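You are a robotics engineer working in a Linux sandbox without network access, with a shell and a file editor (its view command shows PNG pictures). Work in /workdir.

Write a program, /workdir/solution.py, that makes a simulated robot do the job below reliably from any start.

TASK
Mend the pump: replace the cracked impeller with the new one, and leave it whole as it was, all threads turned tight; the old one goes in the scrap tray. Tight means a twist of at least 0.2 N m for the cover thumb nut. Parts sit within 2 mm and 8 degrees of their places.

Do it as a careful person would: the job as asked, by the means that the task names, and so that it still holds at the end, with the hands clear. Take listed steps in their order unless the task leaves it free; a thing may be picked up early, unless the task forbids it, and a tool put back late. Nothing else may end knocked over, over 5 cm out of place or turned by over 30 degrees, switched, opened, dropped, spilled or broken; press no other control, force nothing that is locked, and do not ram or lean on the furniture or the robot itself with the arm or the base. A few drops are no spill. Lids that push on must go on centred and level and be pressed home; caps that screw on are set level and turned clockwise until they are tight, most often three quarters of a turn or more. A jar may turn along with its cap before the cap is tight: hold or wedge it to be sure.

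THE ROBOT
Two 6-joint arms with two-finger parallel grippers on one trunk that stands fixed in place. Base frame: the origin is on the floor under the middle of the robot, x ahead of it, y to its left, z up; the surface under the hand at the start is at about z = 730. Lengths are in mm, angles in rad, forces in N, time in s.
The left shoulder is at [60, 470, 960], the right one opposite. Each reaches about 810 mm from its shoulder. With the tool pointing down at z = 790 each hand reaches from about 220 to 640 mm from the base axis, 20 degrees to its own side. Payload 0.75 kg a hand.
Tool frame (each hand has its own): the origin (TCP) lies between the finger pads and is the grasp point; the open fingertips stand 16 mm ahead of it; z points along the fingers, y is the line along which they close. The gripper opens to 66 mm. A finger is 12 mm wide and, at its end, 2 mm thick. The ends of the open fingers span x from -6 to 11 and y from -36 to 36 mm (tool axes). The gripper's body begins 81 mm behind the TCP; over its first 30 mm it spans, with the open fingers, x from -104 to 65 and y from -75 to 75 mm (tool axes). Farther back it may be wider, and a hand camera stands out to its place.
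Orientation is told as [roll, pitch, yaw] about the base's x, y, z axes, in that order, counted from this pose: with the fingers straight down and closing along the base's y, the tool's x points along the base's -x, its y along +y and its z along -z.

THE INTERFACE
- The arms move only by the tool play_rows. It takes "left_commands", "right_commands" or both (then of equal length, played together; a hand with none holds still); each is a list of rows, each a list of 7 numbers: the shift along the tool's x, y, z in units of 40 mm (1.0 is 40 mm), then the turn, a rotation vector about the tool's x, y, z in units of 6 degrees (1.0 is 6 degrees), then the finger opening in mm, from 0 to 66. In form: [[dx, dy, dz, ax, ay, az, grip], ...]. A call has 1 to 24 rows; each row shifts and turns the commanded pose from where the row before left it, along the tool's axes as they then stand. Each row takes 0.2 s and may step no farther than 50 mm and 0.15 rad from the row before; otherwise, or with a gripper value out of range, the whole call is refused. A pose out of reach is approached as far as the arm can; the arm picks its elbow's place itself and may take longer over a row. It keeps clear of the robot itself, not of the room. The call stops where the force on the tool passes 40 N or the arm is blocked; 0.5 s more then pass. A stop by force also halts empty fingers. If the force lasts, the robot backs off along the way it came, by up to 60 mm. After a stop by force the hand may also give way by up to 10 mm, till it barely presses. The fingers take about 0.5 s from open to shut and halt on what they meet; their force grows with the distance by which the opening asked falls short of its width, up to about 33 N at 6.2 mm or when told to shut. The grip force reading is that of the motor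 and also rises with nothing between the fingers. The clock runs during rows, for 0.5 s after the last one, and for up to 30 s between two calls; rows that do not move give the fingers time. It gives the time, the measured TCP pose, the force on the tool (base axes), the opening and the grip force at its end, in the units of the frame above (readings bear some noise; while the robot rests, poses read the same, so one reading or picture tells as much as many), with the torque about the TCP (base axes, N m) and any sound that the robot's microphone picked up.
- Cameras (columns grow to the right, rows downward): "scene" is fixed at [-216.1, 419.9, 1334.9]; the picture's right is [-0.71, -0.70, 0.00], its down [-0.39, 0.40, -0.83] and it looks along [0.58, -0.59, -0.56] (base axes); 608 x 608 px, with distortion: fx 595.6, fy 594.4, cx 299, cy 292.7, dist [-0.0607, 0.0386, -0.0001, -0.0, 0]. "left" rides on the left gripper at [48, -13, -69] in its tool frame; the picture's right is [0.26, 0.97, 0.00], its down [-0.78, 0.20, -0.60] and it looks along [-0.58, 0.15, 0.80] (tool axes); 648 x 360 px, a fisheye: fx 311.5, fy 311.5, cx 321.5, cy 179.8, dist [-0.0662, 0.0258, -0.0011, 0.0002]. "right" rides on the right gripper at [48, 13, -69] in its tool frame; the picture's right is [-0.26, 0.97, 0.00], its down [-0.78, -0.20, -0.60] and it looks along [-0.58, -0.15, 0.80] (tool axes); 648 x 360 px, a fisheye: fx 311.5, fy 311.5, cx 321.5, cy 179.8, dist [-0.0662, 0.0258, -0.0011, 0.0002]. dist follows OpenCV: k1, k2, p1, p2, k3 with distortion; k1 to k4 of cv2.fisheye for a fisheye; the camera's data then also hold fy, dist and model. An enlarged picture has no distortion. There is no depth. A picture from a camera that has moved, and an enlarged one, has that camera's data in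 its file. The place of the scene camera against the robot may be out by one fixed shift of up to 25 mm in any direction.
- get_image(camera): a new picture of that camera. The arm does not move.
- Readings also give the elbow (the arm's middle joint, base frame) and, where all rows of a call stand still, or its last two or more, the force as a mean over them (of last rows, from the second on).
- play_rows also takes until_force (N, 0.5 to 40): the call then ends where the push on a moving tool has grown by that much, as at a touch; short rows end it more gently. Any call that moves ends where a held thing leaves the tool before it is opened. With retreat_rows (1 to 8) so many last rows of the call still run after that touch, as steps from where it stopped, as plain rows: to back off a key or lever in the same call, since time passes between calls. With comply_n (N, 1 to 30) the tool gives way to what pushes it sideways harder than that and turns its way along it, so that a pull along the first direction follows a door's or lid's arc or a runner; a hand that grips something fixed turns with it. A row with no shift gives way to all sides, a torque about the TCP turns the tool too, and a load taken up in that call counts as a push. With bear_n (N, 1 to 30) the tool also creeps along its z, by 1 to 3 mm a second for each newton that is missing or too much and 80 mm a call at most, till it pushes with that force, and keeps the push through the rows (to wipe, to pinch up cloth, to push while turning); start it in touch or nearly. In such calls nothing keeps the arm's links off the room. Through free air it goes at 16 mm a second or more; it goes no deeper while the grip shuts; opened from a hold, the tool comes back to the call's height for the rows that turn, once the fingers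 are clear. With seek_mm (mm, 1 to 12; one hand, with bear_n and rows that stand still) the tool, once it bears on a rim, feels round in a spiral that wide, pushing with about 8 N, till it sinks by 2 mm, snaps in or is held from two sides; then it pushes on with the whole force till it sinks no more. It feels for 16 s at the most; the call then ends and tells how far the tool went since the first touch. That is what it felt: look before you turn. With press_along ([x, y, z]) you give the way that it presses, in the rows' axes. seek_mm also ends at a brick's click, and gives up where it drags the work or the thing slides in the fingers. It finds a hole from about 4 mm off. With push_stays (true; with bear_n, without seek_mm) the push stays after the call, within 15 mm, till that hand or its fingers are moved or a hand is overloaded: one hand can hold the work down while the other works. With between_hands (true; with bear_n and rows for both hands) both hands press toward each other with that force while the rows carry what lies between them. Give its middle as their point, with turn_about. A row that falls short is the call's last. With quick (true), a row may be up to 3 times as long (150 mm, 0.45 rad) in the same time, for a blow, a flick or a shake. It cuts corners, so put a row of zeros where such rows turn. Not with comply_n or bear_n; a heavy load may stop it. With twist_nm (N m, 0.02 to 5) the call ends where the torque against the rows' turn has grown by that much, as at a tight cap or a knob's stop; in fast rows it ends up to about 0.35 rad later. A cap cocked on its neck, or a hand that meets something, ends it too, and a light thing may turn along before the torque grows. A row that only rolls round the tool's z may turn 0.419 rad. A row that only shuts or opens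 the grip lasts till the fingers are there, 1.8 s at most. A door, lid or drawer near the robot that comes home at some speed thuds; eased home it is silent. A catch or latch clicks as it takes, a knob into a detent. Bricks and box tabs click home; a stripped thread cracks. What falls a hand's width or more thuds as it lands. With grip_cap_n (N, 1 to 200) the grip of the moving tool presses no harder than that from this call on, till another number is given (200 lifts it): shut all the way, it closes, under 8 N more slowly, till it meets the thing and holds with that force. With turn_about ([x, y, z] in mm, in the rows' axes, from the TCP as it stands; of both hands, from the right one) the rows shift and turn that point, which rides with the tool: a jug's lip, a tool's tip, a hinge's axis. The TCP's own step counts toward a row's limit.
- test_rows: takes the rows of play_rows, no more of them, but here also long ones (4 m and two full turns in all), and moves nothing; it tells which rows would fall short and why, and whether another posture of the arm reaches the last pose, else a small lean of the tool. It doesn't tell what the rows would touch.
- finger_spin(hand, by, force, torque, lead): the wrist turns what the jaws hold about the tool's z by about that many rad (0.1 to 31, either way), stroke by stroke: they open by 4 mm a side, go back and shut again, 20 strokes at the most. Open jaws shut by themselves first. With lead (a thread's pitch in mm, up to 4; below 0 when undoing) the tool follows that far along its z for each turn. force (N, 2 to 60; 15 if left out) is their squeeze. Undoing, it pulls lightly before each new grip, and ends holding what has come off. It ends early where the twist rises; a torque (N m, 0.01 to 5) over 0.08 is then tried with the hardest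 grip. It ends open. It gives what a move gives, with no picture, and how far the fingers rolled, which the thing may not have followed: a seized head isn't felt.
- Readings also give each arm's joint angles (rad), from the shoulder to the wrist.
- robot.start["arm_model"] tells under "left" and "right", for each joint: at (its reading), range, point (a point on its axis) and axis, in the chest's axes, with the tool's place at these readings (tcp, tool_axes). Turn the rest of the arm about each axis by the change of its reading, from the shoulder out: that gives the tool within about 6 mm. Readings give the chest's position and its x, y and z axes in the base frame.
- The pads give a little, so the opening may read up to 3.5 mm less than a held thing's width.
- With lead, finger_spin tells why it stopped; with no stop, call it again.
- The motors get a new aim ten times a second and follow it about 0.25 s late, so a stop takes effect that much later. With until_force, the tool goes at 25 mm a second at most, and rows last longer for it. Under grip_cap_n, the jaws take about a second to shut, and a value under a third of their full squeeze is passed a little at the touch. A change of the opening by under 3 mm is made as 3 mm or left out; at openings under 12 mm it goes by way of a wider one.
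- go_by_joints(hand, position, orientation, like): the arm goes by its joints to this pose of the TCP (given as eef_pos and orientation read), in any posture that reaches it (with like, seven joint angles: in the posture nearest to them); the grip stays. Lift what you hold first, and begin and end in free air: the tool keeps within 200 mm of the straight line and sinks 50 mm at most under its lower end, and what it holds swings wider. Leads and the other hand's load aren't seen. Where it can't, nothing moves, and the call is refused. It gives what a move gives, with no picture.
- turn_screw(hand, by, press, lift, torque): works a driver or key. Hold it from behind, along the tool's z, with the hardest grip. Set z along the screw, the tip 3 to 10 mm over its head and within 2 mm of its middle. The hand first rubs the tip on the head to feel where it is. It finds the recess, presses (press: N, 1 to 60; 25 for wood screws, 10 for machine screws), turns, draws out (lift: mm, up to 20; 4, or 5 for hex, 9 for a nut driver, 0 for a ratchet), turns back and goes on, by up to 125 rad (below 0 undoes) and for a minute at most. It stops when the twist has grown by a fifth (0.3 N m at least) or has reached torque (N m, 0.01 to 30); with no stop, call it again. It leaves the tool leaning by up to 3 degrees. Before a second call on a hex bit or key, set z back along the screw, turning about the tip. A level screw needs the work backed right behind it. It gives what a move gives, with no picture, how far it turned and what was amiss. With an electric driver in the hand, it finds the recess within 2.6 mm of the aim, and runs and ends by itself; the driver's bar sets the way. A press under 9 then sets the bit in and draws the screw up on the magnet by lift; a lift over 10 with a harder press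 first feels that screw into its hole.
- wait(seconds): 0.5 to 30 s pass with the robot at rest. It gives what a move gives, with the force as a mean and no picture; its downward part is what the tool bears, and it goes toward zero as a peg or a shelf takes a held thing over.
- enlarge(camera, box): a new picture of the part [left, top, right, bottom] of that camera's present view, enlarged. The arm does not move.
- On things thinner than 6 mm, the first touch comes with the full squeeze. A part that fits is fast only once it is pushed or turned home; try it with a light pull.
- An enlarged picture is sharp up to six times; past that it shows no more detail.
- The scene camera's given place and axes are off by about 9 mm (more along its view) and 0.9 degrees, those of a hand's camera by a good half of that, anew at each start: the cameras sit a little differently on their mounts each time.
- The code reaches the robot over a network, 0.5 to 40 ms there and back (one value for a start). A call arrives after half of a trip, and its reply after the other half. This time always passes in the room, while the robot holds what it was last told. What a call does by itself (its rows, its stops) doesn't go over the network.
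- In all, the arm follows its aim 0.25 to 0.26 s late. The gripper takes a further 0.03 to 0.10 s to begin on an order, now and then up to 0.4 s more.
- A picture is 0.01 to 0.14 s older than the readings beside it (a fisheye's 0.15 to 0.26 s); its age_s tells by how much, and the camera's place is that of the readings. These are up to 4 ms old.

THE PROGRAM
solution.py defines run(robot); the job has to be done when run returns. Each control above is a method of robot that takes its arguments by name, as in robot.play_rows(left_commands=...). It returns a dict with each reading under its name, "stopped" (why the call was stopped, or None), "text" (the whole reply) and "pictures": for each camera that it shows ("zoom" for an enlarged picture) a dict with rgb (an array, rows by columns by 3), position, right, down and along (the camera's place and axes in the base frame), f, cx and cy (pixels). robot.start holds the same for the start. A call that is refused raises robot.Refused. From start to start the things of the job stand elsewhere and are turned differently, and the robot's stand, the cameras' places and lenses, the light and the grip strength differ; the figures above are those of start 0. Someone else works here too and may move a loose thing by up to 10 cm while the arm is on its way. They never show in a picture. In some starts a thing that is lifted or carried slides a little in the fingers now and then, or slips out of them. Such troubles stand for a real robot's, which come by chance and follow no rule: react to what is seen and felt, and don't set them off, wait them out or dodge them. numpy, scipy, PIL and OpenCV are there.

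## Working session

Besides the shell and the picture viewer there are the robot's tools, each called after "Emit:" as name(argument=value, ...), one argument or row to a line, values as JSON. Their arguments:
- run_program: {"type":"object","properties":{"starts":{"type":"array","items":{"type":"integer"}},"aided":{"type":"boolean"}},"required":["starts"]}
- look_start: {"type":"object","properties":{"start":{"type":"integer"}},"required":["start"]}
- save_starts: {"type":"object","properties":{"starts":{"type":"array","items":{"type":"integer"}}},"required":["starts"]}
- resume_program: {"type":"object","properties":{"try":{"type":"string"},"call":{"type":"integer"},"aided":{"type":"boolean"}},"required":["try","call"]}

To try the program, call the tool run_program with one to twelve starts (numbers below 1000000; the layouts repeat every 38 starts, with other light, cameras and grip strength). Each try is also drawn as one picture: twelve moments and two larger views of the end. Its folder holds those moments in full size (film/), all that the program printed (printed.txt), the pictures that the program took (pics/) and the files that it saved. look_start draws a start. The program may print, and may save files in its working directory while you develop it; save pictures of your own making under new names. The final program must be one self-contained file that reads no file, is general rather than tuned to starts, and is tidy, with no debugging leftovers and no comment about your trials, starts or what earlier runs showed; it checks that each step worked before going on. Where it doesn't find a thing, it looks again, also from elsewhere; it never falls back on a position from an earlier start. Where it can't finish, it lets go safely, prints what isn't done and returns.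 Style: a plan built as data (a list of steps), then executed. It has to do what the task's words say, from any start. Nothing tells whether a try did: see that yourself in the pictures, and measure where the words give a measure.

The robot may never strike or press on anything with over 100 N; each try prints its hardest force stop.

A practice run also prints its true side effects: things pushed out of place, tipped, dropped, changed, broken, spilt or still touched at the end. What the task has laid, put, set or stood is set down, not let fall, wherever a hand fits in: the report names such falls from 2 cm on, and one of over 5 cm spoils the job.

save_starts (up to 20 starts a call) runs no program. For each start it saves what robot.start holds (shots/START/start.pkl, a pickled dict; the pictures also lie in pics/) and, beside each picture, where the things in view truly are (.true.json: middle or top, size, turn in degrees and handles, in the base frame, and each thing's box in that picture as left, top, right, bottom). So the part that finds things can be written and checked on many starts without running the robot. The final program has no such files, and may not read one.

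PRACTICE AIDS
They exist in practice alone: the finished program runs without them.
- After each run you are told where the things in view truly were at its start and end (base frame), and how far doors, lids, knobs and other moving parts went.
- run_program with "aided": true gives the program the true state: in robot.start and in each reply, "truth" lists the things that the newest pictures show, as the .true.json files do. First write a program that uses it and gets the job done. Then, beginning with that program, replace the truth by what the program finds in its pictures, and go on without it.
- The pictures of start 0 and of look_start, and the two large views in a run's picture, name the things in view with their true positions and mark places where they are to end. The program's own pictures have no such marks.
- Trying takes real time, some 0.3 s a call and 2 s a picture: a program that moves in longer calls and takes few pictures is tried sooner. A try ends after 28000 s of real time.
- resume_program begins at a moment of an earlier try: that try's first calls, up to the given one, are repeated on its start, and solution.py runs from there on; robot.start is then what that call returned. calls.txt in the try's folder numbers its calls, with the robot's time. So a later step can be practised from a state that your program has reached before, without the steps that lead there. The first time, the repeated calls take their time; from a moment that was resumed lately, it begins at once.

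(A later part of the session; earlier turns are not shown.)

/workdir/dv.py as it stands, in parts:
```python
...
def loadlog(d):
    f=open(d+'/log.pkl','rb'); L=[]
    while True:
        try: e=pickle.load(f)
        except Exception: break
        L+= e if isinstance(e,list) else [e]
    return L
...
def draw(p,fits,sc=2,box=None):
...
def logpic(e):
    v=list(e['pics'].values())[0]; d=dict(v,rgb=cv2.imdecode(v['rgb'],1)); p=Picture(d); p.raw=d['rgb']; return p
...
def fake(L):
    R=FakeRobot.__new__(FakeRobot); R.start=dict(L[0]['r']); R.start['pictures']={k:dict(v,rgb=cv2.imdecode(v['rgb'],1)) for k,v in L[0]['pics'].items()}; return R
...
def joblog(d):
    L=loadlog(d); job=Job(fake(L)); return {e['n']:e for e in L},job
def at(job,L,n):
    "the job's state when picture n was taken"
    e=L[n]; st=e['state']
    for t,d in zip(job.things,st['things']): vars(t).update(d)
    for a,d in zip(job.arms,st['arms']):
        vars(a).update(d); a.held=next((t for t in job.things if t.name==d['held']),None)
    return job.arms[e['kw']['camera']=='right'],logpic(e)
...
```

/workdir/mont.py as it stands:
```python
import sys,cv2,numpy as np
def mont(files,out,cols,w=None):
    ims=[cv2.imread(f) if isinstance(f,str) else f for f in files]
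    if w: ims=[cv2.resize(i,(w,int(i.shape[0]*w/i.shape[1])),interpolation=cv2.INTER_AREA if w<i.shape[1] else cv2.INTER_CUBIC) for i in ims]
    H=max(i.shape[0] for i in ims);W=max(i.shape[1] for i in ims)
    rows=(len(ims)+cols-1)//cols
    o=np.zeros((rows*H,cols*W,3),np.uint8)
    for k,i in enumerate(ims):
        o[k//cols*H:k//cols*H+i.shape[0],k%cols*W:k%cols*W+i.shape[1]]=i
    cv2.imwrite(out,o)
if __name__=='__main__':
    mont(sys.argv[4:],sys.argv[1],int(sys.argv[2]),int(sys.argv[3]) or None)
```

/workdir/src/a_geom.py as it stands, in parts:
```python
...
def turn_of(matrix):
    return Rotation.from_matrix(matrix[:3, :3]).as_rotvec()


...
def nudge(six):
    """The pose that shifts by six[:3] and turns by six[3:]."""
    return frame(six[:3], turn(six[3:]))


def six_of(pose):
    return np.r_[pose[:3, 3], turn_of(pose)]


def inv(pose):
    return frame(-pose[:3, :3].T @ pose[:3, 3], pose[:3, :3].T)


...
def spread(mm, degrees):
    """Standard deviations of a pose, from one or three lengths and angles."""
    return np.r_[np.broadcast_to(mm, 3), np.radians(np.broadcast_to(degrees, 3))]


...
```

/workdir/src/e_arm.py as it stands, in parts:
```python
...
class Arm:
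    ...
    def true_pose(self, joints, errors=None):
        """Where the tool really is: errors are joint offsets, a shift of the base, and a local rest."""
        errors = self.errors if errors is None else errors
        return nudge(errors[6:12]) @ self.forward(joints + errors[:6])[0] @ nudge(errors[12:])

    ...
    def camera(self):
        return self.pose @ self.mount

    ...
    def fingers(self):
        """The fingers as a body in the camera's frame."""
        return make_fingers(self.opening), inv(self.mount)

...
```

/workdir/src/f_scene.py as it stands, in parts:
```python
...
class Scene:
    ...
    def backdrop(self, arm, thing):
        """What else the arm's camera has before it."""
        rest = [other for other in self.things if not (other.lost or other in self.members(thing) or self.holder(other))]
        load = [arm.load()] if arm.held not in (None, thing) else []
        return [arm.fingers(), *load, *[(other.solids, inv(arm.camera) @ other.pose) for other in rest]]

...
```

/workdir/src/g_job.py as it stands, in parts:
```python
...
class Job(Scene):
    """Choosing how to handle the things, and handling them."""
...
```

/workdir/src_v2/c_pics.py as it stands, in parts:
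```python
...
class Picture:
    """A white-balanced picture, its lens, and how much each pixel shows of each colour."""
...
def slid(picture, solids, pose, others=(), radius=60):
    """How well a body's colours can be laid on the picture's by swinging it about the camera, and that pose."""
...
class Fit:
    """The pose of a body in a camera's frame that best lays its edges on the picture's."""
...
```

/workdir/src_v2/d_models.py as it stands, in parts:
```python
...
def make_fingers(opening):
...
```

View /workdir/v/a.png

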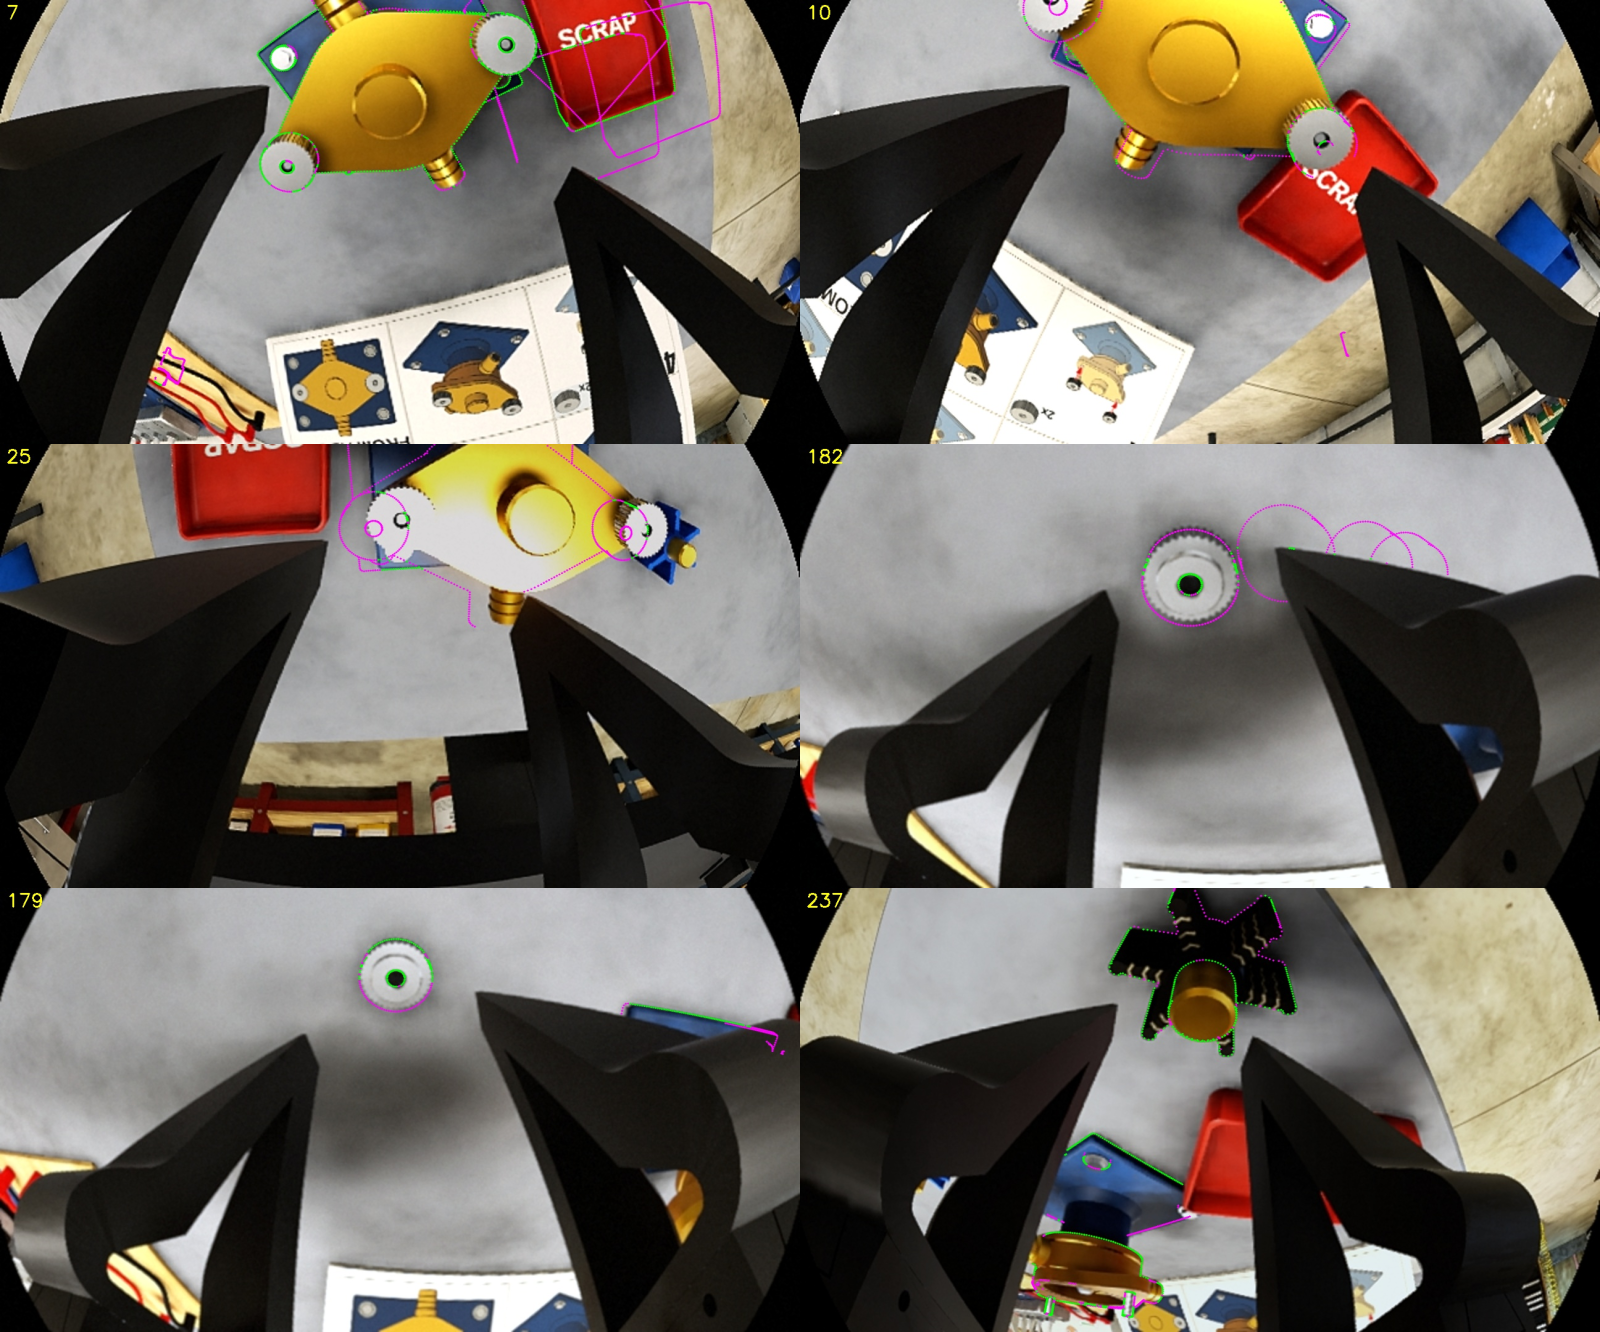

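```bash
cd /workdir; for r in 022_start1 025_start1 022_start7 025_start7 022_start0; do echo == $r; grep -E " hold |pull|STOP|DONE|TROUBLE" runs/$r/dev.txt | sed -E 's/F=.*//' | cut -c1-170 | head -60; done
```

```text
== 022_start1
[17 45s] DONE find the pump, the new impeller and the scrap tray cpu 25.62
[61 133s] pull 6.49 T(450,49,835 y39 t0) 
[65 137s] l hold left thumb nut 0.76/153 waist [-0.   0.2 12.1] change [ 0.   0.  -0.1] (446.9,31.6,847.1 y0.1 t0.3) T(449,49,854 y38 t1) open 24.1
[65 137s] DONE unscrew the left thumb nut cpu 26.92
[70 147s] l hold left thumb nut 0.71/147 waist [ 0.1 -0.  14. ] change [-0.1  1.1  0.2] (307.5,22.1,754.2 y179.6 t1.0) T(310,38,760 y-143 t2) open 24.1
[76 154s] DONE lay the left thumb nut aside cpu 28.01
[123 245s] pull 2.66 T(449,-59,831 y39 t1) 
[130 258s] pull 3.54 T(450,-60,832 y3 t1) 
[134 262s] r hold right thumb nut 0.76/140 waist [ 0.9  0.1 19.1] change [ 0.3 -0.9 -0.1] (446.4,-77.9,833.5 y0.2 t1.4) T(448,-60,840 y7 t6) open 24.3
[134 262s] DONE unscrew the right thumb nut cpu 29.55
[139 271s] r hold right thumb nut 0.70/140 waist [ 1.1  0.2 18.5] change [ 0.  -0.1  0.1] (457.7,-172.6,759.2 y-150.1 t0.3) T(462,-156,765 y-142 t5) open 24.1
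[145 279s] DONE lay the right thumb nut aside cpu 30.66
[158 295s] r hold cover 0.84/187 waist [ 1.5 -0.  11.7] change [-0.3 -6.6  0.1] (446.7,-23.0,837.6 y-0.0 t4.7) T(448,-7,848 y0 t5) open 29.1
[163 301s] r hold cover 0.88/198 waist [ 1.7 -0.2 11.8] change [ 0.1 -0.4 -0.3] (366.7,-187.2,756.3 y0.6 t0.4) T(370,-171,766 y0 t1) open 29.1
[169 309s] DONE lay the cover aside cpu 33.56
[187 334s] l hold cracked impeller 0.73/268 waist [ 2.6  0.  13. ] change [ 0.1 -4.2  0.4] (446.4,-19.1,833.1 y-0.5 t2.2) T(448,-1,856 y0 t2) open 16.7
[191 338s] l hold cracked impeller 0.75/266 waist [ 2.7  0.  12.9] change [ 0.  -0.1  0. ] (425.3,102.0,849.0 y2.1 t0.9) T(427,119,871 y2 t0) open 16.7
[191 338s] TROUBLE put the cracked impeller in the scrap tray the scrap tray is not where it was
[196 344s] l hold cracked impeller 0.70/265 waist [ 2.8 -0.1 12.8] change [ 0.1 -0.2  3.2] (398.1,127.9,864.6 y-1.9 t8.5) T(403,143,885 y-2 t9) open 16.7
[199 348s] l hold cracked impeller 0.72/244 waist [ 2.8 -0.  12.6] change [0.1 0.  0.1] (375.6,105.0,847.5 y-13.4 t0.1) T(378,122,869 y-13 t0) open 16.7
[202 352s] l hold cracked impeller 0.78/264 waist [ 2.7 -0.  13.4] change [ 0.  -0.1 -0.1] (419.6,115.0,845.9 y2.1 t0.3) T(422,132,868 y2 t1) open 16.7
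[202 352s] TROUBLE put the cracked impeller in the scrap tray the scrap tray is not where it was
[207 358s] l hold cracked impeller 0.71/263 waist [ 2.8 -0.1 13. ] change [-0.2  0.   0.1] (396.4,139.2,861.5 y-1.2 t8.4) T(401,154,883 y-1 t9) open 16.7
[210 362s] l hold cracked impeller 0.77/264 waist [ 2.6 -0.2 12.9] change [-0.1  0.3  0.1] (367.2,103.3,847.0 y0.2 t0.2) T(369,120,869 y0 t0) open 16.7
[210 362s] TROUBLE put the cracked impeller in the scrap tray the scrap tray is not where it was
[215 368s] l hold cracked impeller 0.79/265 waist [ 2.8 -0.  12.8] change [ 0.2 -0.4 -0.1] (344.4,131.3,864.3 y-7.0 t8.2) T(349,146,885 y-7 t9) open 16.7
[218 373s] l hold cracked impeller 0.73/261 waist [ 2.7 -0.  13. ] change [-0.1  0.1  0.1] (336.2,86.6,864.2 y73.0 t8.5) T(341,105,885 y73 t9) open 16.7
[221 380s] l hold cracked impeller 0.81/263 waist [ 2.7 -0.1 13. ] change [ 0.  -0.2  0.1] (387.3,132.7,859.0 y-87.1 t8.4) T(388,147,880 y-87 t10) open 16.7
[224 386s] l hold cracked impeller 0.77/265 waist [ 2.7  0.  13.1] change [ 0.   0.1 -0.1] (433.2,115.0,845.6 y2.0 t0.2) T(436,132,867 y2 t1) open 16.7
[224 386s] TROUBLE put the cracked impeller in the scrap tray the scrap tray is not where it was
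[229 392s] l hold cracked impeller 0.74/264 waist [ 2.7 -0.  13.1] change [-0.1  0.2  0.1] (408.1,138.0,861.1 y-0.9 t8.6) T(412,153,882 y-1 t9) open 16.7
[232 396s] l hold cracked impeller 0.78/262 waist [ 2.7 -0.1 13. ] change [-0.1 -0.1  0. ] (383.0,103.8,847.9 y1.6 t0.3) T(385,121,869 y2 t0) open 16.7
[232 396s] TROUBLE put the cracked impeller in the scrap tray the scrap tray is not where it was
== 025_start1
[17 46s] DONE find the pump, the new impeller and the scrap tray cpu 26.64
[62 136s] pull 7.79 T(450,49,837 y39 t1) 
[66 140s] l hold left thumb nut 0.71/156 waist [ 1.   0.2 11.3] change [-0.1  0.1  0.2] (445.7,33.1,845.3 y-0.2 t0.7) T(448,50,852 y39 t1) open 24.1
[66 140s] DONE unscrew the left thumb nut cpu 28.64
[71 150s] l hold left thumb nut 0.79/156 waist [ 1.2 -0.1 10.8] change [-0.2 -0.  -0.1] (306.0,24.4,756.0 y180.0 t0.6) T(308,40,762 y-141 t1) open 24.1
[77 158s] DONE lay the left thumb nut aside cpu 29.87
[128 254s] pull 6.88 T(448,-61,835 y42 t2) 
[129 256s] STOP stopped in row 7 (right hand): the held thing left the tool; the commanded pose is now the measured one
[129 256s] TROUBLE unscrew the right thumb nut stopped in row 7 (right hand): the held thing left the tool; the commanded pose is now the measured one
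[133 262s] DONE unscrew the right thumb nut cpu 30.72
[156 300s] TROUBLE lay the right thumb nut aside the right thumb nut is not where it was
[169 318s] TROUBLE lay the right thumb nut aside the right thumb nut is not where it was
[182 336s] TROUBLE lay the right thumb nut aside the right thumb nut is not where it was
[196 355s] TROUBLE lay the right thumb nut aside the right thumb nut is not where it was
[209 373s] TROUBLE lay the right thumb nut aside the right thumb nut is not where it was
== 022_start7
[36 73s] DONE find the pump, the new impeller and the scrap tray cpu 29.74
[87 170s] pull 5.22 T(450,-52,834 y39 t0) 
[91 174s] r hold left thumb nut 0.83/156 waist [ 1.1 -0.   9.3] change [-0.1 -0.7  0.2] (443.8,-51.3,846.9 y0.0 t1.6) T(449,-52,854 y39 t1) open 24.3
[91 174s] DONE unscrew the left thumb nut cpu 31.23
[95 182s] r hold left thumb nut 0.70/158 waist [ 1.2 -0.   9. ] change [ 0.  -0.2  0.2] (305.9,-59.5,758.9 y-150.4 t1.0) T(311,-60,766 y-111 t0) open 24.3
[101 189s] DONE lay the left thumb nut aside cpu 32.3
[143 274s] pull 2.12 T(449,-159,830 y41 t1) 
[150 287s] pull 3.7 T(450,-159,833 y2 t1) 
[154 291s] r hold right thumb nut 0.87/158 waist [ 1.6 -0.1  9.5] change [-0.  -1.3 -0.3] (442.7,-160.4,842.1 y0.4 t2.6) T(449,-162,849 y2 t2) open 24.3
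[154 291s] DONE unscrew the right thumb nut cpu 33.56
[160 302s] r hold right thumb nut 0.80/160 waist [ 2.1 -0.1  8.9] change [ 0.1 -0.2  0. ] (513.9,-238.4,755.6 y149.8 t0.4) T(519,-239,762 y151 t1) open 24.3
[166 309s] DONE lay the right thumb nut aside cpu 34.34
[179 327s] r hold cover 0.85/164 waist [ 2.2  0.  11.3] change [ 0.  -1.2 -0.1] (440.5,-107.4,836.4 y0.1 t1.5) T(446,-108,847 y0 t1) open 29.5
[184 334s] r hold cover 0.90/176 waist [ 1.9  0.  15.1] change [ 0.2  0.6 -3.8] (410.4,-251.9,752.9 y-56.6 t0.4) T(416,-253,763 y-56 t0) open 29.4
[190 342s] DONE lay the cover aside cpu 37.25
[205 361s] TROUBLE put the cracked impeller in the scrap tray the cracked impeller is no longer in the fingers
[244 437s] TROUBLE put the cracked impeller in the scrap tray the cracked impeller can't be found
[283 520s] TROUBLE put the cracked impeller in the scrap tray the cracked impeller can't be found
[322 601s] TROUBLE put the cracked impeller in the scrap tray the cracked impeller can't be found
[361 684s] TROUBLE put the cracked impeller in the scrap tray the cracked impeller can't be found
== 025_start7
[36 74s] DONE find the pump, the new impeller and the scrap tray cpu 30.28
[87 170s] pull 12.2 T(451,-50,842 y43 t1) 
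[90 173s] r hold left thumb nut 0.86/156 waist [ 0.8 -0.2 11.8] change [ 0.  -0.7  0. ] (445.8,-49.5,851.5 y-0.1 t1.2) T(451,-50,858 y43 t1) open 24.2
[90 173s] DONE unscrew the left thumb nut cpu 31.88
[94 181s] r hold left thumb nut 0.75/157 waist [ 1.  -0.1 11.1] change [ 0.  -0.3 -0. ] (305.9,-58.3,758.8 y-150.5 t1.1) T(310,-59,765 y-107 t1) open 24.2
[100 189s] DONE lay the left thumb nut aside cpu 33.05
[149 282s] pull 8.32 T(451,-158,837 y40 t0) 
[153 286s] r hold right thumb nut 0.83/156 waist [-0.4 -0.  10.6] change [ 0.  -1.6 -0.2] (446.3,-156.7,843.9 y0.2 t1.6) T(451,-158,851 y40 t1) open 24.5
[153 286s] DONE unscrew the right thumb nut cpu 34.39
[158 295s] r hold right thumb nut 0.82/156 waist [-0.4  0.  10.4] change [ 0.1 -0.  -0.1] (393.7,-239.7,755.5 y179.6 t0.1) T(398,-241,762 y-141 t1) open 24.3
[164 302s] DONE lay the right thumb nut aside cpu 35.54
[180 322s] r hold cover 0.82/145 waist [ 1.9  0.1 10.7] change [ 0.2 -0.1  0.2] (441.9,-106.0,838.0 y-0.1 t1.1) T(447,-107,849 y0 t1) open 29.5
[185 329s] r hold cover 0.88/153 waist [ 1.8  0.  10.7] change [-0.  -0.1 -0.1] (500.2,-253.3,757.6 y-30.0 t0.3) T(505,-254,768 y-30 t0) open 29.5
[191 336s] DONE lay the cover aside cpu 38.02
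[205 354s] r hold cracked impeller 0.76/261 waist [ 2.5  0.1 10.1] change [ 0.4 -0.5  0.2] (446.2,-106.1,845.3 y-0.6 t0.6) T(451,-107,867 y0 t0) open 16.7
[209 359s] r hold cracked impeller 0.76/261 waist [2.5 0.1 9.9] change [-0.   0.1  0. ] (335.8,0.5,756.7 y0.1 t0.3) T(341,0,779 y0 t0) open 16.7
[221 378s] TROUBLE put the cracked impeller in the scrap tray the cracked impeller is not where it was
[241 413s] TROUBLE put the cracked impeller in the scrap tray the fingers didn't close on the cracked impeller
[255 431s] TROUBLE put the cracked impeller in the scrap tray the fingers didn't close on the cracked impeller
[270 451s] TROUBLE put the cracked impeller in the scrap tray the fingers didn't close on the cracked impeller
[286 472s] TROUBLE put the cracked impeller in the scrap tray the fingers didn't close on the cracked impeller
== 022_start0
[33 75s] DONE find the pump, the new impeller and the scrap tray cpu 31.9
[74 162s] pull 4.65 T(349,99,833 y43 t0) 
[78 166s] l hold left thumb nut 0.77/159 waist [ 0.3 -0.  10.5] change [-0.   0.2  0.1] (344.7,105.8,844.0 y0.0 t0.8) T(348,101,850 y43 t1) open 24.8
[78 166s] DONE unscrew the left thumb nut cpu 33.14
[82 173s] l hold left thumb nut 0.74/158 waist [ 0.2 -0.1 10.3] change [ 0. -1.  0.] (431.1,243.4,756.1 y-90.0 t0.8) T(435,238,761 y-47 t1) open 24.8
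[88 180s] DONE lay the left thumb nut aside cpu 33.77
[139 276s] pull 4.33 T(350,-9,832 y43 t1) 
[143 280s] r hold right thumb nut 0.91/156 waist [ 0.7 -0.3 12.1] change [-0.1  0.6 -0.4] (343.1,-8.9,837.1 y0.4 t1.5) T(347,-14,845 y43 t3) open 24.8
[143 280s] DONE unscrew the right thumb nut cpu 34.87
[149 291s] r hold right thumb nut 0.73/157 waist [ 1.1 -0.2 11. ] change [ 0.1 -1.7  0. ] (415.7,-84.0,762.8 y-179.8 t1.7) T(419,-88,768 y-137 t2) open 24.8
[155 299s] DONE lay the right thumb nut aside cpu 35.75
[168 316s] r hold cover 0.77/175 waist [ 2.7 -0.1  9.9] change [-0.   0.8  0.7] (344.9,48.6,838.7 y-0.8 t2.5) T(348,43,849 y0 t1) open 29.6
[173 322s] r hold cover 0.82/175 waist [ 3.4 -0.1  9.9] change [-0.3 -0.9 -0.7] (341.1,-116.2,755.6 y30.6 t1.1) T(345,-119,764 y31 t2) open 29.6
[179 330s] DONE lay the cover aside cpu 38.85
[195 354s] l hold cracked impeller 0.73/241 waist [ 2.1 -0.1 11. ] change [-0.3 -1.2 -0.2] (345.2,52.4,835.3 y0.1 t0.3) T(349,48,858 y0 t0) open 16.3
[199 358s] l hold cracked impeller 0.71/241 waist [ 2.2 -0.1 11. ] change [-0.1 -0.3  0. ] (334.3,197.0,850.4 y14.5 t0.5) T(337,192,871 y14 t0) open 16.3
[202 362s] l hold cracked impeller 0.74/243 waist [ 2.1 -0.1 10.5] change [0.1 0.6 0. ] (337.0,200.7,761.8 y14.8 t0.2) T(341,195,783 y15 t1) open 16.3
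[208 369s] DONE put the cracked impeller in the scrap tray cpu 42.68
[226 398s] r hold new impeller 0.63/229 waist [-0.7 -0.7 13.9] change [-0.9  2.8 -1.8] (270.5,-197.5,844.7 y-19.7 t3.1) T(274,-204,869 y-141 t1) open 16.7
[230 404s] r hold new impeller 0.55/227 waist [-1.1 -0.7 14.9] change [-0.1  1.3 -1.6] (345.4,48.1,821.5 y-58.4 t2.2) T(346,42,847 y179 t3) open 16.3
[250 430s] r hold new impeller 0.51/241 waist [ 0.6 -0.5 12. ] change [-0.4 -3.9  1.6] (347.0,51.4,798.5 y-61.6 t4.3) T(349,43,822 y178 t6) open 17.3
[253 435s] r hold new impeller 0.68/269 waist [ 1.6 -0.3 10.5] change [ 0.3 -1.6  0.3] (346.2,51.1,818.5 y-61.7 t5.7) T(349,43,841 y178 t6) open 17.3
[272 460s] r hold new impeller 0.35/160 waist [ 1.6 -0.2 10.3] change [-0.  -0.2 -0.1] (347.5,50.9,781.0 y-59.9 t0.6) T(350,45,804 y-180 t0) open 17.7
[276 465s] DONE fit the new impeller cpu 52.66
[293 486s] r hold cover 0.78/168 waist [ 2.3 -0.1 10.3] change [-0.  -0.4  0.2] (341.5,-116.6,841.5 y30.1 t1.4) T(345,-120,852 y30 t1) open 29.6
[297 491s] r hold cover 0.78/161 waist [ 2.2 -0.1 10.3] change [-0.   0.7  0. ] (296.0,77.8,846.0 y-0.5 t1.2) T(299,73,857 y-1 t1) open 29.6
[301 495s] r hold cover 0.75/180 waist [ 2.4 -0.1 10.4] change [-0.2 -0.3 -0.5] (346.8,50.4,839.2 y0.2 t0.4) T(350,46,850 y0 t0) open 29.6
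[308 504s] r hold cover 0.83/177 waist [ 2.2 -0.1 10.2] change [0.1 0.6 0.7] (346.7,50.9,826.9 y-0.8 t0.6) T(350,46,837 y-1 t0) open 29.6
[311 507s] r hold cover 0.85/178 waist [ 2.2 -0.1 10. ] change [0.  0.3 0.3] (346.7,50.9,834.0 y-1.1 t1.2) T(351,46,844 y-1 t0) open 29.6
[329 530s] r hold cover 0.80/154 waist [ 2.5 -0.1 10.1] change [ 0.2  0.9 -0.2] (346.5,50.0,810.6 y-0.1 t0.6) T(350,46,821 y0 t0) open 29.6
[333 534s] DONE fit the cover cpu 58.19
[351 559s] l hold left thumb nut 0.81/165 waist [0.5 0.1 9.1] change [ 0.   0.6 -0.1] (425.8,245.7,841.7 y-90.2 t2.1) T(430,240,848 y-48 t2) open 24.8
[356 566s] l hold left thumb nut 0.81/163 waist [0.5 0.1 9.2] change [-0.  -0.6 -0.1] (348.3,102.5,841.4 y4.1 t0.4) T(352,97,848 y46 t0) open 24.8
[363 574s] l hold left thumb nut 0.86/162 waist [0.6 0.1 9.1] change [-0.1  0.2  0. ] (347.9,103.6,827.7 y3.9 t0.7) T(352,98,834 y46 t1) open 24.8
[366 576s] l hold left thumb nut 0.82/162 waist [0.6 0.1 9. ] change [-0.  0.  0.] (345.7,104.0,831.7 y3.9 t0.3) T(350,99,839 y46 t1) open 24.8
[374 585s] l hold left thumb nut 0.87/161 waist [0.6 0.1 9. ] change [-0.  -1.3 -0.1] (347.8,103.0,827.4 y4.4 t0.5) T(352,97,834 y47 t1) open 24.8
[377 588s] l hold left thumb nut 0.82/160 waist [ 0.9 -0.   8.6] change [-0.1  0.2  0.1] (346.2,103.9,832.0 y4.0 t0.8) T(350,99,838 y46 t1) open 24.8
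[453 696s] DONE screw the left thumb nut on tight cpu 61.05
[470 720s] r hold right thumb nut 0.95/156 waist [-0.3 -0.1 10.8] change [0.  0.1 0.3] (410.9,-84.3,843.3 y179.5 t1.6) T(414,-88,850 y-137 t2) open 24.1
[475 730s] r hold right thumb nut 0.90/149 waist [-0.7 -0.2 11.6] change [-0.   0.7  0.1] (347.1,-3.2,840.2 y37.1 t1.1) T(351,-8,848 y80 t0) open 24.1
[487 744s] r hold right thumb nut 0.88/152 waist [-0.7 -0.2 11.5] change [0.  0.6 0.1] (346.9,-1.7,826.7 y36.8 t1.1) T(351,-7,834 y80 t1) open 24.1
[490 746s] r hold right thumb nut 0.91/151 waist [-0.7 -0.2 11.6] change [-0.  -0.3  0.1] (346.8,-2.1,832.4 y36.7 t0.4) T(351,-7,840 y80 t1) open 24.1
[498 756s] r hold right thumb nut 0.89/153 waist [-0.7 -0.2 11.4] change [ 0.  -0.5  0.1] (348.1,-1.5,826.6 y36.7 t0.6) T(352,-6,834 y81 t1) open 24.1
[501 758s] r hold right thumb nut 0.92/152 waist [-0.9 -0.3 11.7] change [ 0.  -0.8  0.2] (347.4,-2.4,833.7 y36.6 t0.6) T(352,-7,841 y81 t1) open 24.1
[555 841s] DONE screw the right thumb nut on tight cpu 64.64
[556 844s] DONE move the hands clear cpu 64.65
```

```bash
cd /workdir; cat > t23.py <<'EOF'
from dv import *
from scipy.optimize import least_squares
run=sys.argv[1]; hand=sys.argv[2]
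L,job=joblog('runs/'+run); obs=[]
for n in map(int,sys.argv[3:]):
    arm,p=at(job,L,n)
    if arm.name!=hand: continue
    solids=job.solids(job.pump); others=job.backdrop(arm,job.pump)
    g=inv(arm.camera)@job.pump.pose
    st=slid(p,solids,g,others,60)[1]
    f=Fit(p,solids,g,spread(10,4),others,start=st,reaches=(14,10,8,5,3,2))
    print(n,f'{f.support:.2f}/{f.seen:.0f}',six_of(inv(job.pump.pose)@arm.camera@f.pose)/spread(1,1),'q',arm.joints,'err',np.degrees(arm.errors[:6]),arm.errors[6:12]/spread(1,1),'sd',np.sqrt(np.diag(f.doubt))/spread(1,1))
    if f.sure: obs.append((arm.joints.copy(),f))
print('mount',six_of(arm.mount))
P=job.pump.pose
def res(x,show=False):
    r=[]
    for q,f in obs:
        d=six_of(inv(P)@arm.true_pose(q,np.r_[x[:12],np.zeros(6)])@arm.mount@nudge(x[12:])@f.pose)
        if show: print('   ',d/spread(1,1))
        r+=list(d/spread(.7,.3))
    return np.r_[r,x/sd]
for m in (1e-3,1):
    sd=np.r_[np.radians([0.4, 0.7, 0.7, 2, 2, 3]), spread(7, 0.4),spread(3,1.5)*m]
    s=least_squares(res,np.zeros(18),x_scale=sd); print('cost',s.cost,np.degrees(s.x[:6]),s.x[6:12]/spread(1,1),s.x[12:]/spread(1,1)); res(s.x,True)
EOF
python t23.py 025_start8 left 7 10 13 25 28 31 34 39
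```

```text
7 0.85/569 [-1.43  0.76  0.52  0.13 -0.28  3.98] q [ 0.72  0.88  0.64 -0.06  1.64 -0.01] err [-0.07  0.7   0.17  2.74 -0.53  1.01] [ 1.92  1.07 -4.37 -0.23  0.47  0.01] sd [0.21 0.23 0.27 0.18 0.14 0.12]
10 0.91/371 [-6.89 -3.02  0.33  0.61  0.3   0.09] q [ 0.71  0.92  0.64 -0.06  1.57  1.04] err [-0.02  0.74  0.13  2.76 -0.51 -2.82] [ 3.31  1.99 -3.62 -0.25  0.56 -0.06] sd [0.2  0.19 0.25 0.16 0.13 0.12]
13 0.85/326 [ 5.15 -2.64  0.34 -0.54  0.02  0.03] q [ 0.73  0.89  0.64 -0.06  1.59 -0.94] err [-0.02  0.74  0.13  2.76 -0.51 -2.82] [ 3.31  1.99 -3.62 -0.25  0.56 -0.06] sd [0.19 0.34 0.34 0.25 0.14 0.16]
25 0.72/429 [ -0.24 -11.43   0.9   -0.59   1.29   0.02] q [ 0.65  0.73  0.95 -0.05  1.44 -2.74] err [ 0.08  0.93  0.27  2.67 -0.67 -2.74] [ 1.67  3.58 -1.53 -0.26  0.54 -0.12] sd [0.28 0.22 0.25 0.15 0.18 0.11]
28 0.89/464 [-2.76  1.33 -0.15  0.11 -0.21 -0.04] q [ 0.72  0.87  0.64 -0.06  1.62  0.05] err [ 0.08  0.93  0.27  2.67 -0.67 -2.74] [ 1.67  3.58 -1.53 -0.26  0.54 -0.12] sd [0.23 0.24 0.29 0.19 0.15 0.13]
31 0.92/406 [-7.63 -1.3  -0.21  0.9   0.29  0.1 ] q [ 0.71  0.92  0.64 -0.06  1.58  1.05] err [ 0.09  0.95  0.34  2.69 -0.82 -2.73] [ 2.06  3.76 -0.58 -0.26  0.58 -0.13] sd [0.2  0.2  0.23 0.17 0.13 0.11]
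34 0.86/335 [ 3.6  -2.36  0.31 -0.48  0.12 -0.07] q [ 0.72  0.91  0.64 -0.06  1.59 -0.95] err [ 0.09  0.95  0.34  2.69 -0.82 -2.73] [ 2.06  3.76 -0.58 -0.26  0.58 -0.13] sd [0.18 0.34 0.3  0.26 0.14 0.15]
39 0.76/434 [ -0.5  -11.15   0.46  -0.57   1.34  -0.02] q [ 0.65  0.72  0.96 -0.05  1.44 -2.75] err [ 0.14  1.13  0.57  2.64 -1.19 -2.7 ] [ 0.91  4.92  2.3  -0.25  0.59 -0.15] sd [0.29 0.22 0.25 0.15 0.18 0.11]
mount [ 38.98  -9.99 -72.61  -0.54  -0.42   1.28]
cost 359.1848123361436 [-0.2  -0.94  4.41  2.68 -3.86 -3.36] [-0.17  8.99  2.51  0.28  0.78  0.24] [-0.  0.  0. -0. -0. -0.]
    [ 1.27  4.17 -0.2   0.12 -0.59 -0.06]
    [-6.47  1.53 -0.08  0.77 -0.12  0.01]
    [ 5.8   1.51 -0.09 -0.45 -0.39 -0.07]
    [-0.15 -7.17  0.59 -0.63  0.85  0.06]
    [ 0.74  4.01 -0.36  0.05 -0.66 -0.05]
    [-6.36  1.77 -0.4   0.89 -0.12  0.12]
    [ 5.64  1.24  0.22 -0.49 -0.33 -0.07]
    [-0.46 -7.16  0.28 -0.63  0.88  0.06]
cost 7.081159614434089 [-0.14  0.45  0.14  2.3  -0.42 -2.05] [ 3.38  3.78 -6.4  -0.33  0.4   0.06] [-3.3   3.51  4.21  0.61 -1.12  0.54]
    [ 0.38 -0.08 -0.14 -0.03  0.01 -0.02]
    [-0.32 -0.18  0.25 -0.   -0.1   0.01]
    [ 0.01  0.43  0.02  0.15  0.03 -0.04]
    [ 0.07 -0.01  0.16 -0.06  0.04 -0.  ]
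    [ 0.16 -0.24 -0.1  -0.16 -0.07 -0.03]
    [-0.2   0.04 -0.16  0.13 -0.1   0.12]
    [-0.01  0.01  0.26  0.11  0.08 -0.04]
    [-0.11 -0.   -0.23 -0.06  0.07  0.01]
```

```bash
cd /workdir; cat > t24.py <<'EOF'
from dv import *
ims=[]
for s in sys.argv[1:]:
    L=loadlog('runs/'+s); R=fake(L); job=Job(R)
    for arm in job.arms:
        p=Picture(R.start['pictures'][arm.name]); p.raw=R.start['pictures'][arm.name]['rgb']; m0=arm.mount.copy()
        solids,guess=arm.fingers()
        fit = Fit(p, solids, guess, spread(5, 0.4), about=inv(guess), reaches=(30, 20, 10, 5, 3, 2))
        print(s,arm.name,f'{fit.support:.2f}/{fit.seen:.0f}',m0[:3,3],inv(fit.pose)[:3,3],np.degrees(turn_of(inv(m0)@inv(fit.pose))),np.sqrt(np.diag(fit.doubt))/spread(1,1))
        ims.append(draw(p,[fit]))
        for e in L:
            if e['pics'] and e['kw'].get('camera')==arm.name and e['n']<45:
                q=logpic(e); a=e['state']['arms'][arm.name=='right']
                f=Fit(q, make_fingers(a['opening']), guess, spread(5, 0.4), about=inv(guess), reaches=(30, 20, 10, 5, 3, 2))
                print('    ',e['n'],a['opening'],f'{f.support:.2f}/{f.seen:.0f}',inv(f.pose)[:3,3],np.degrees(turn_of(inv(m0)@inv(f.pose))))
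cv2.imwrite('v/a.png',np.vstack(ims[:2]))
EOF
python t24.py 025_start8 025_start1
```

```text
025_start8 left 0.48/202 [ 48.07 -12.86 -70.88] [ 38.98  -9.99 -72.61] [ 0.14 -0.28  0.85] [0.71 0.6  0.77 0.33 0.37 0.15]
     4 65.9 0.53/202 [ 37.16 -11.18 -66.68] [ 0.22 -0.22  0.5 ]
     7 65.9 0.52/202 [ 37.14 -11.17 -66.69] [ 0.24 -0.24  0.49]
     10 65.9 0.46/201 [ 38.14 -11.11 -67.98] [ 0.13 -0.03 -0.15]
     13 65.9 0.52/202 [ 37.13 -11.16 -66.62] [ 0.24 -0.24  0.49]
     25 42.2 0.64/197 [ 38.33 -12.83 -69.56] [ 0.17 -0.2   0.69]
     28 65.9 0.51/202 [ 37.15 -11.17 -66.64] [ 0.23 -0.24  0.49]
     31 65.9 0.47/201 [ 37.52 -11.57 -65.82] [ 0.12 -0.   -0.28]
     34 65.9 0.52/202 [ 37.13 -11.16 -66.65] [ 0.25 -0.24  0.5 ]
     39 42.2 0.65/197 [ 37.24 -13.05 -66.2 ] [ 0.21 -0.16  0.49]
     42 65.9 0.52/202 [ 37.17 -11.17 -66.64] [ 0.21 -0.24  0.49]
025_start8 right 0.96/196 [ 48.58  13.38 -68.43] [ 47.8    8.77 -68.36] [-0.07 -0.07 -0.03] [0.6  0.43 0.2  0.28 0.33 0.1 ]
     17 65.9 1.00/196 [ 47.82   8.75 -68.3 ] [-0.1  -0.07 -0.05]
     20 65.9 0.98/196 [ 47.79   8.78 -68.46] [-0.05 -0.07 -0.02]
025_start1 left 0.91/196 [ 47.53 -12.42 -70.8 ] [ 46.19  -9.58 -71.01] [0.11 0.1  0.03] [0.63 0.45 0.28 0.3  0.34 0.12]
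     14 66.0 0.99/196 [ 46.08  -9.39 -71.  ] [0.22 0.06 0.15]
     17 66.0 0.43/196 [ 46.26  -9.4  -71.  ] [0.04 0.04 0.12]
     21 42.0 0.83/193 [ 46.05  -9.37 -70.66] [0.16 0.05 0.12]
     24 42.0 0.72/194 [ 46.05  -9.47 -70.46] [0.12 0.12 0.1 ]
025_start1 right 0.80/198 [ 47.02  11.88 -68.69] [ 41.44  10.85 -67.82] [-0.25  0.06 -0.12] [0.58 0.47 0.23 0.31 0.32 0.13]
     4 66.0 0.75/198 [ 41.47  10.82 -67.73] [-0.3   0.07 -0.12]
     7 66.0 0.80/198 [ 41.41  10.84 -67.7 ] [-0.27  0.04 -0.15]
     10 66.0 0.64/198 [ 41.43  10.76 -67.91] [-0.22  0.1  -0.12]
```

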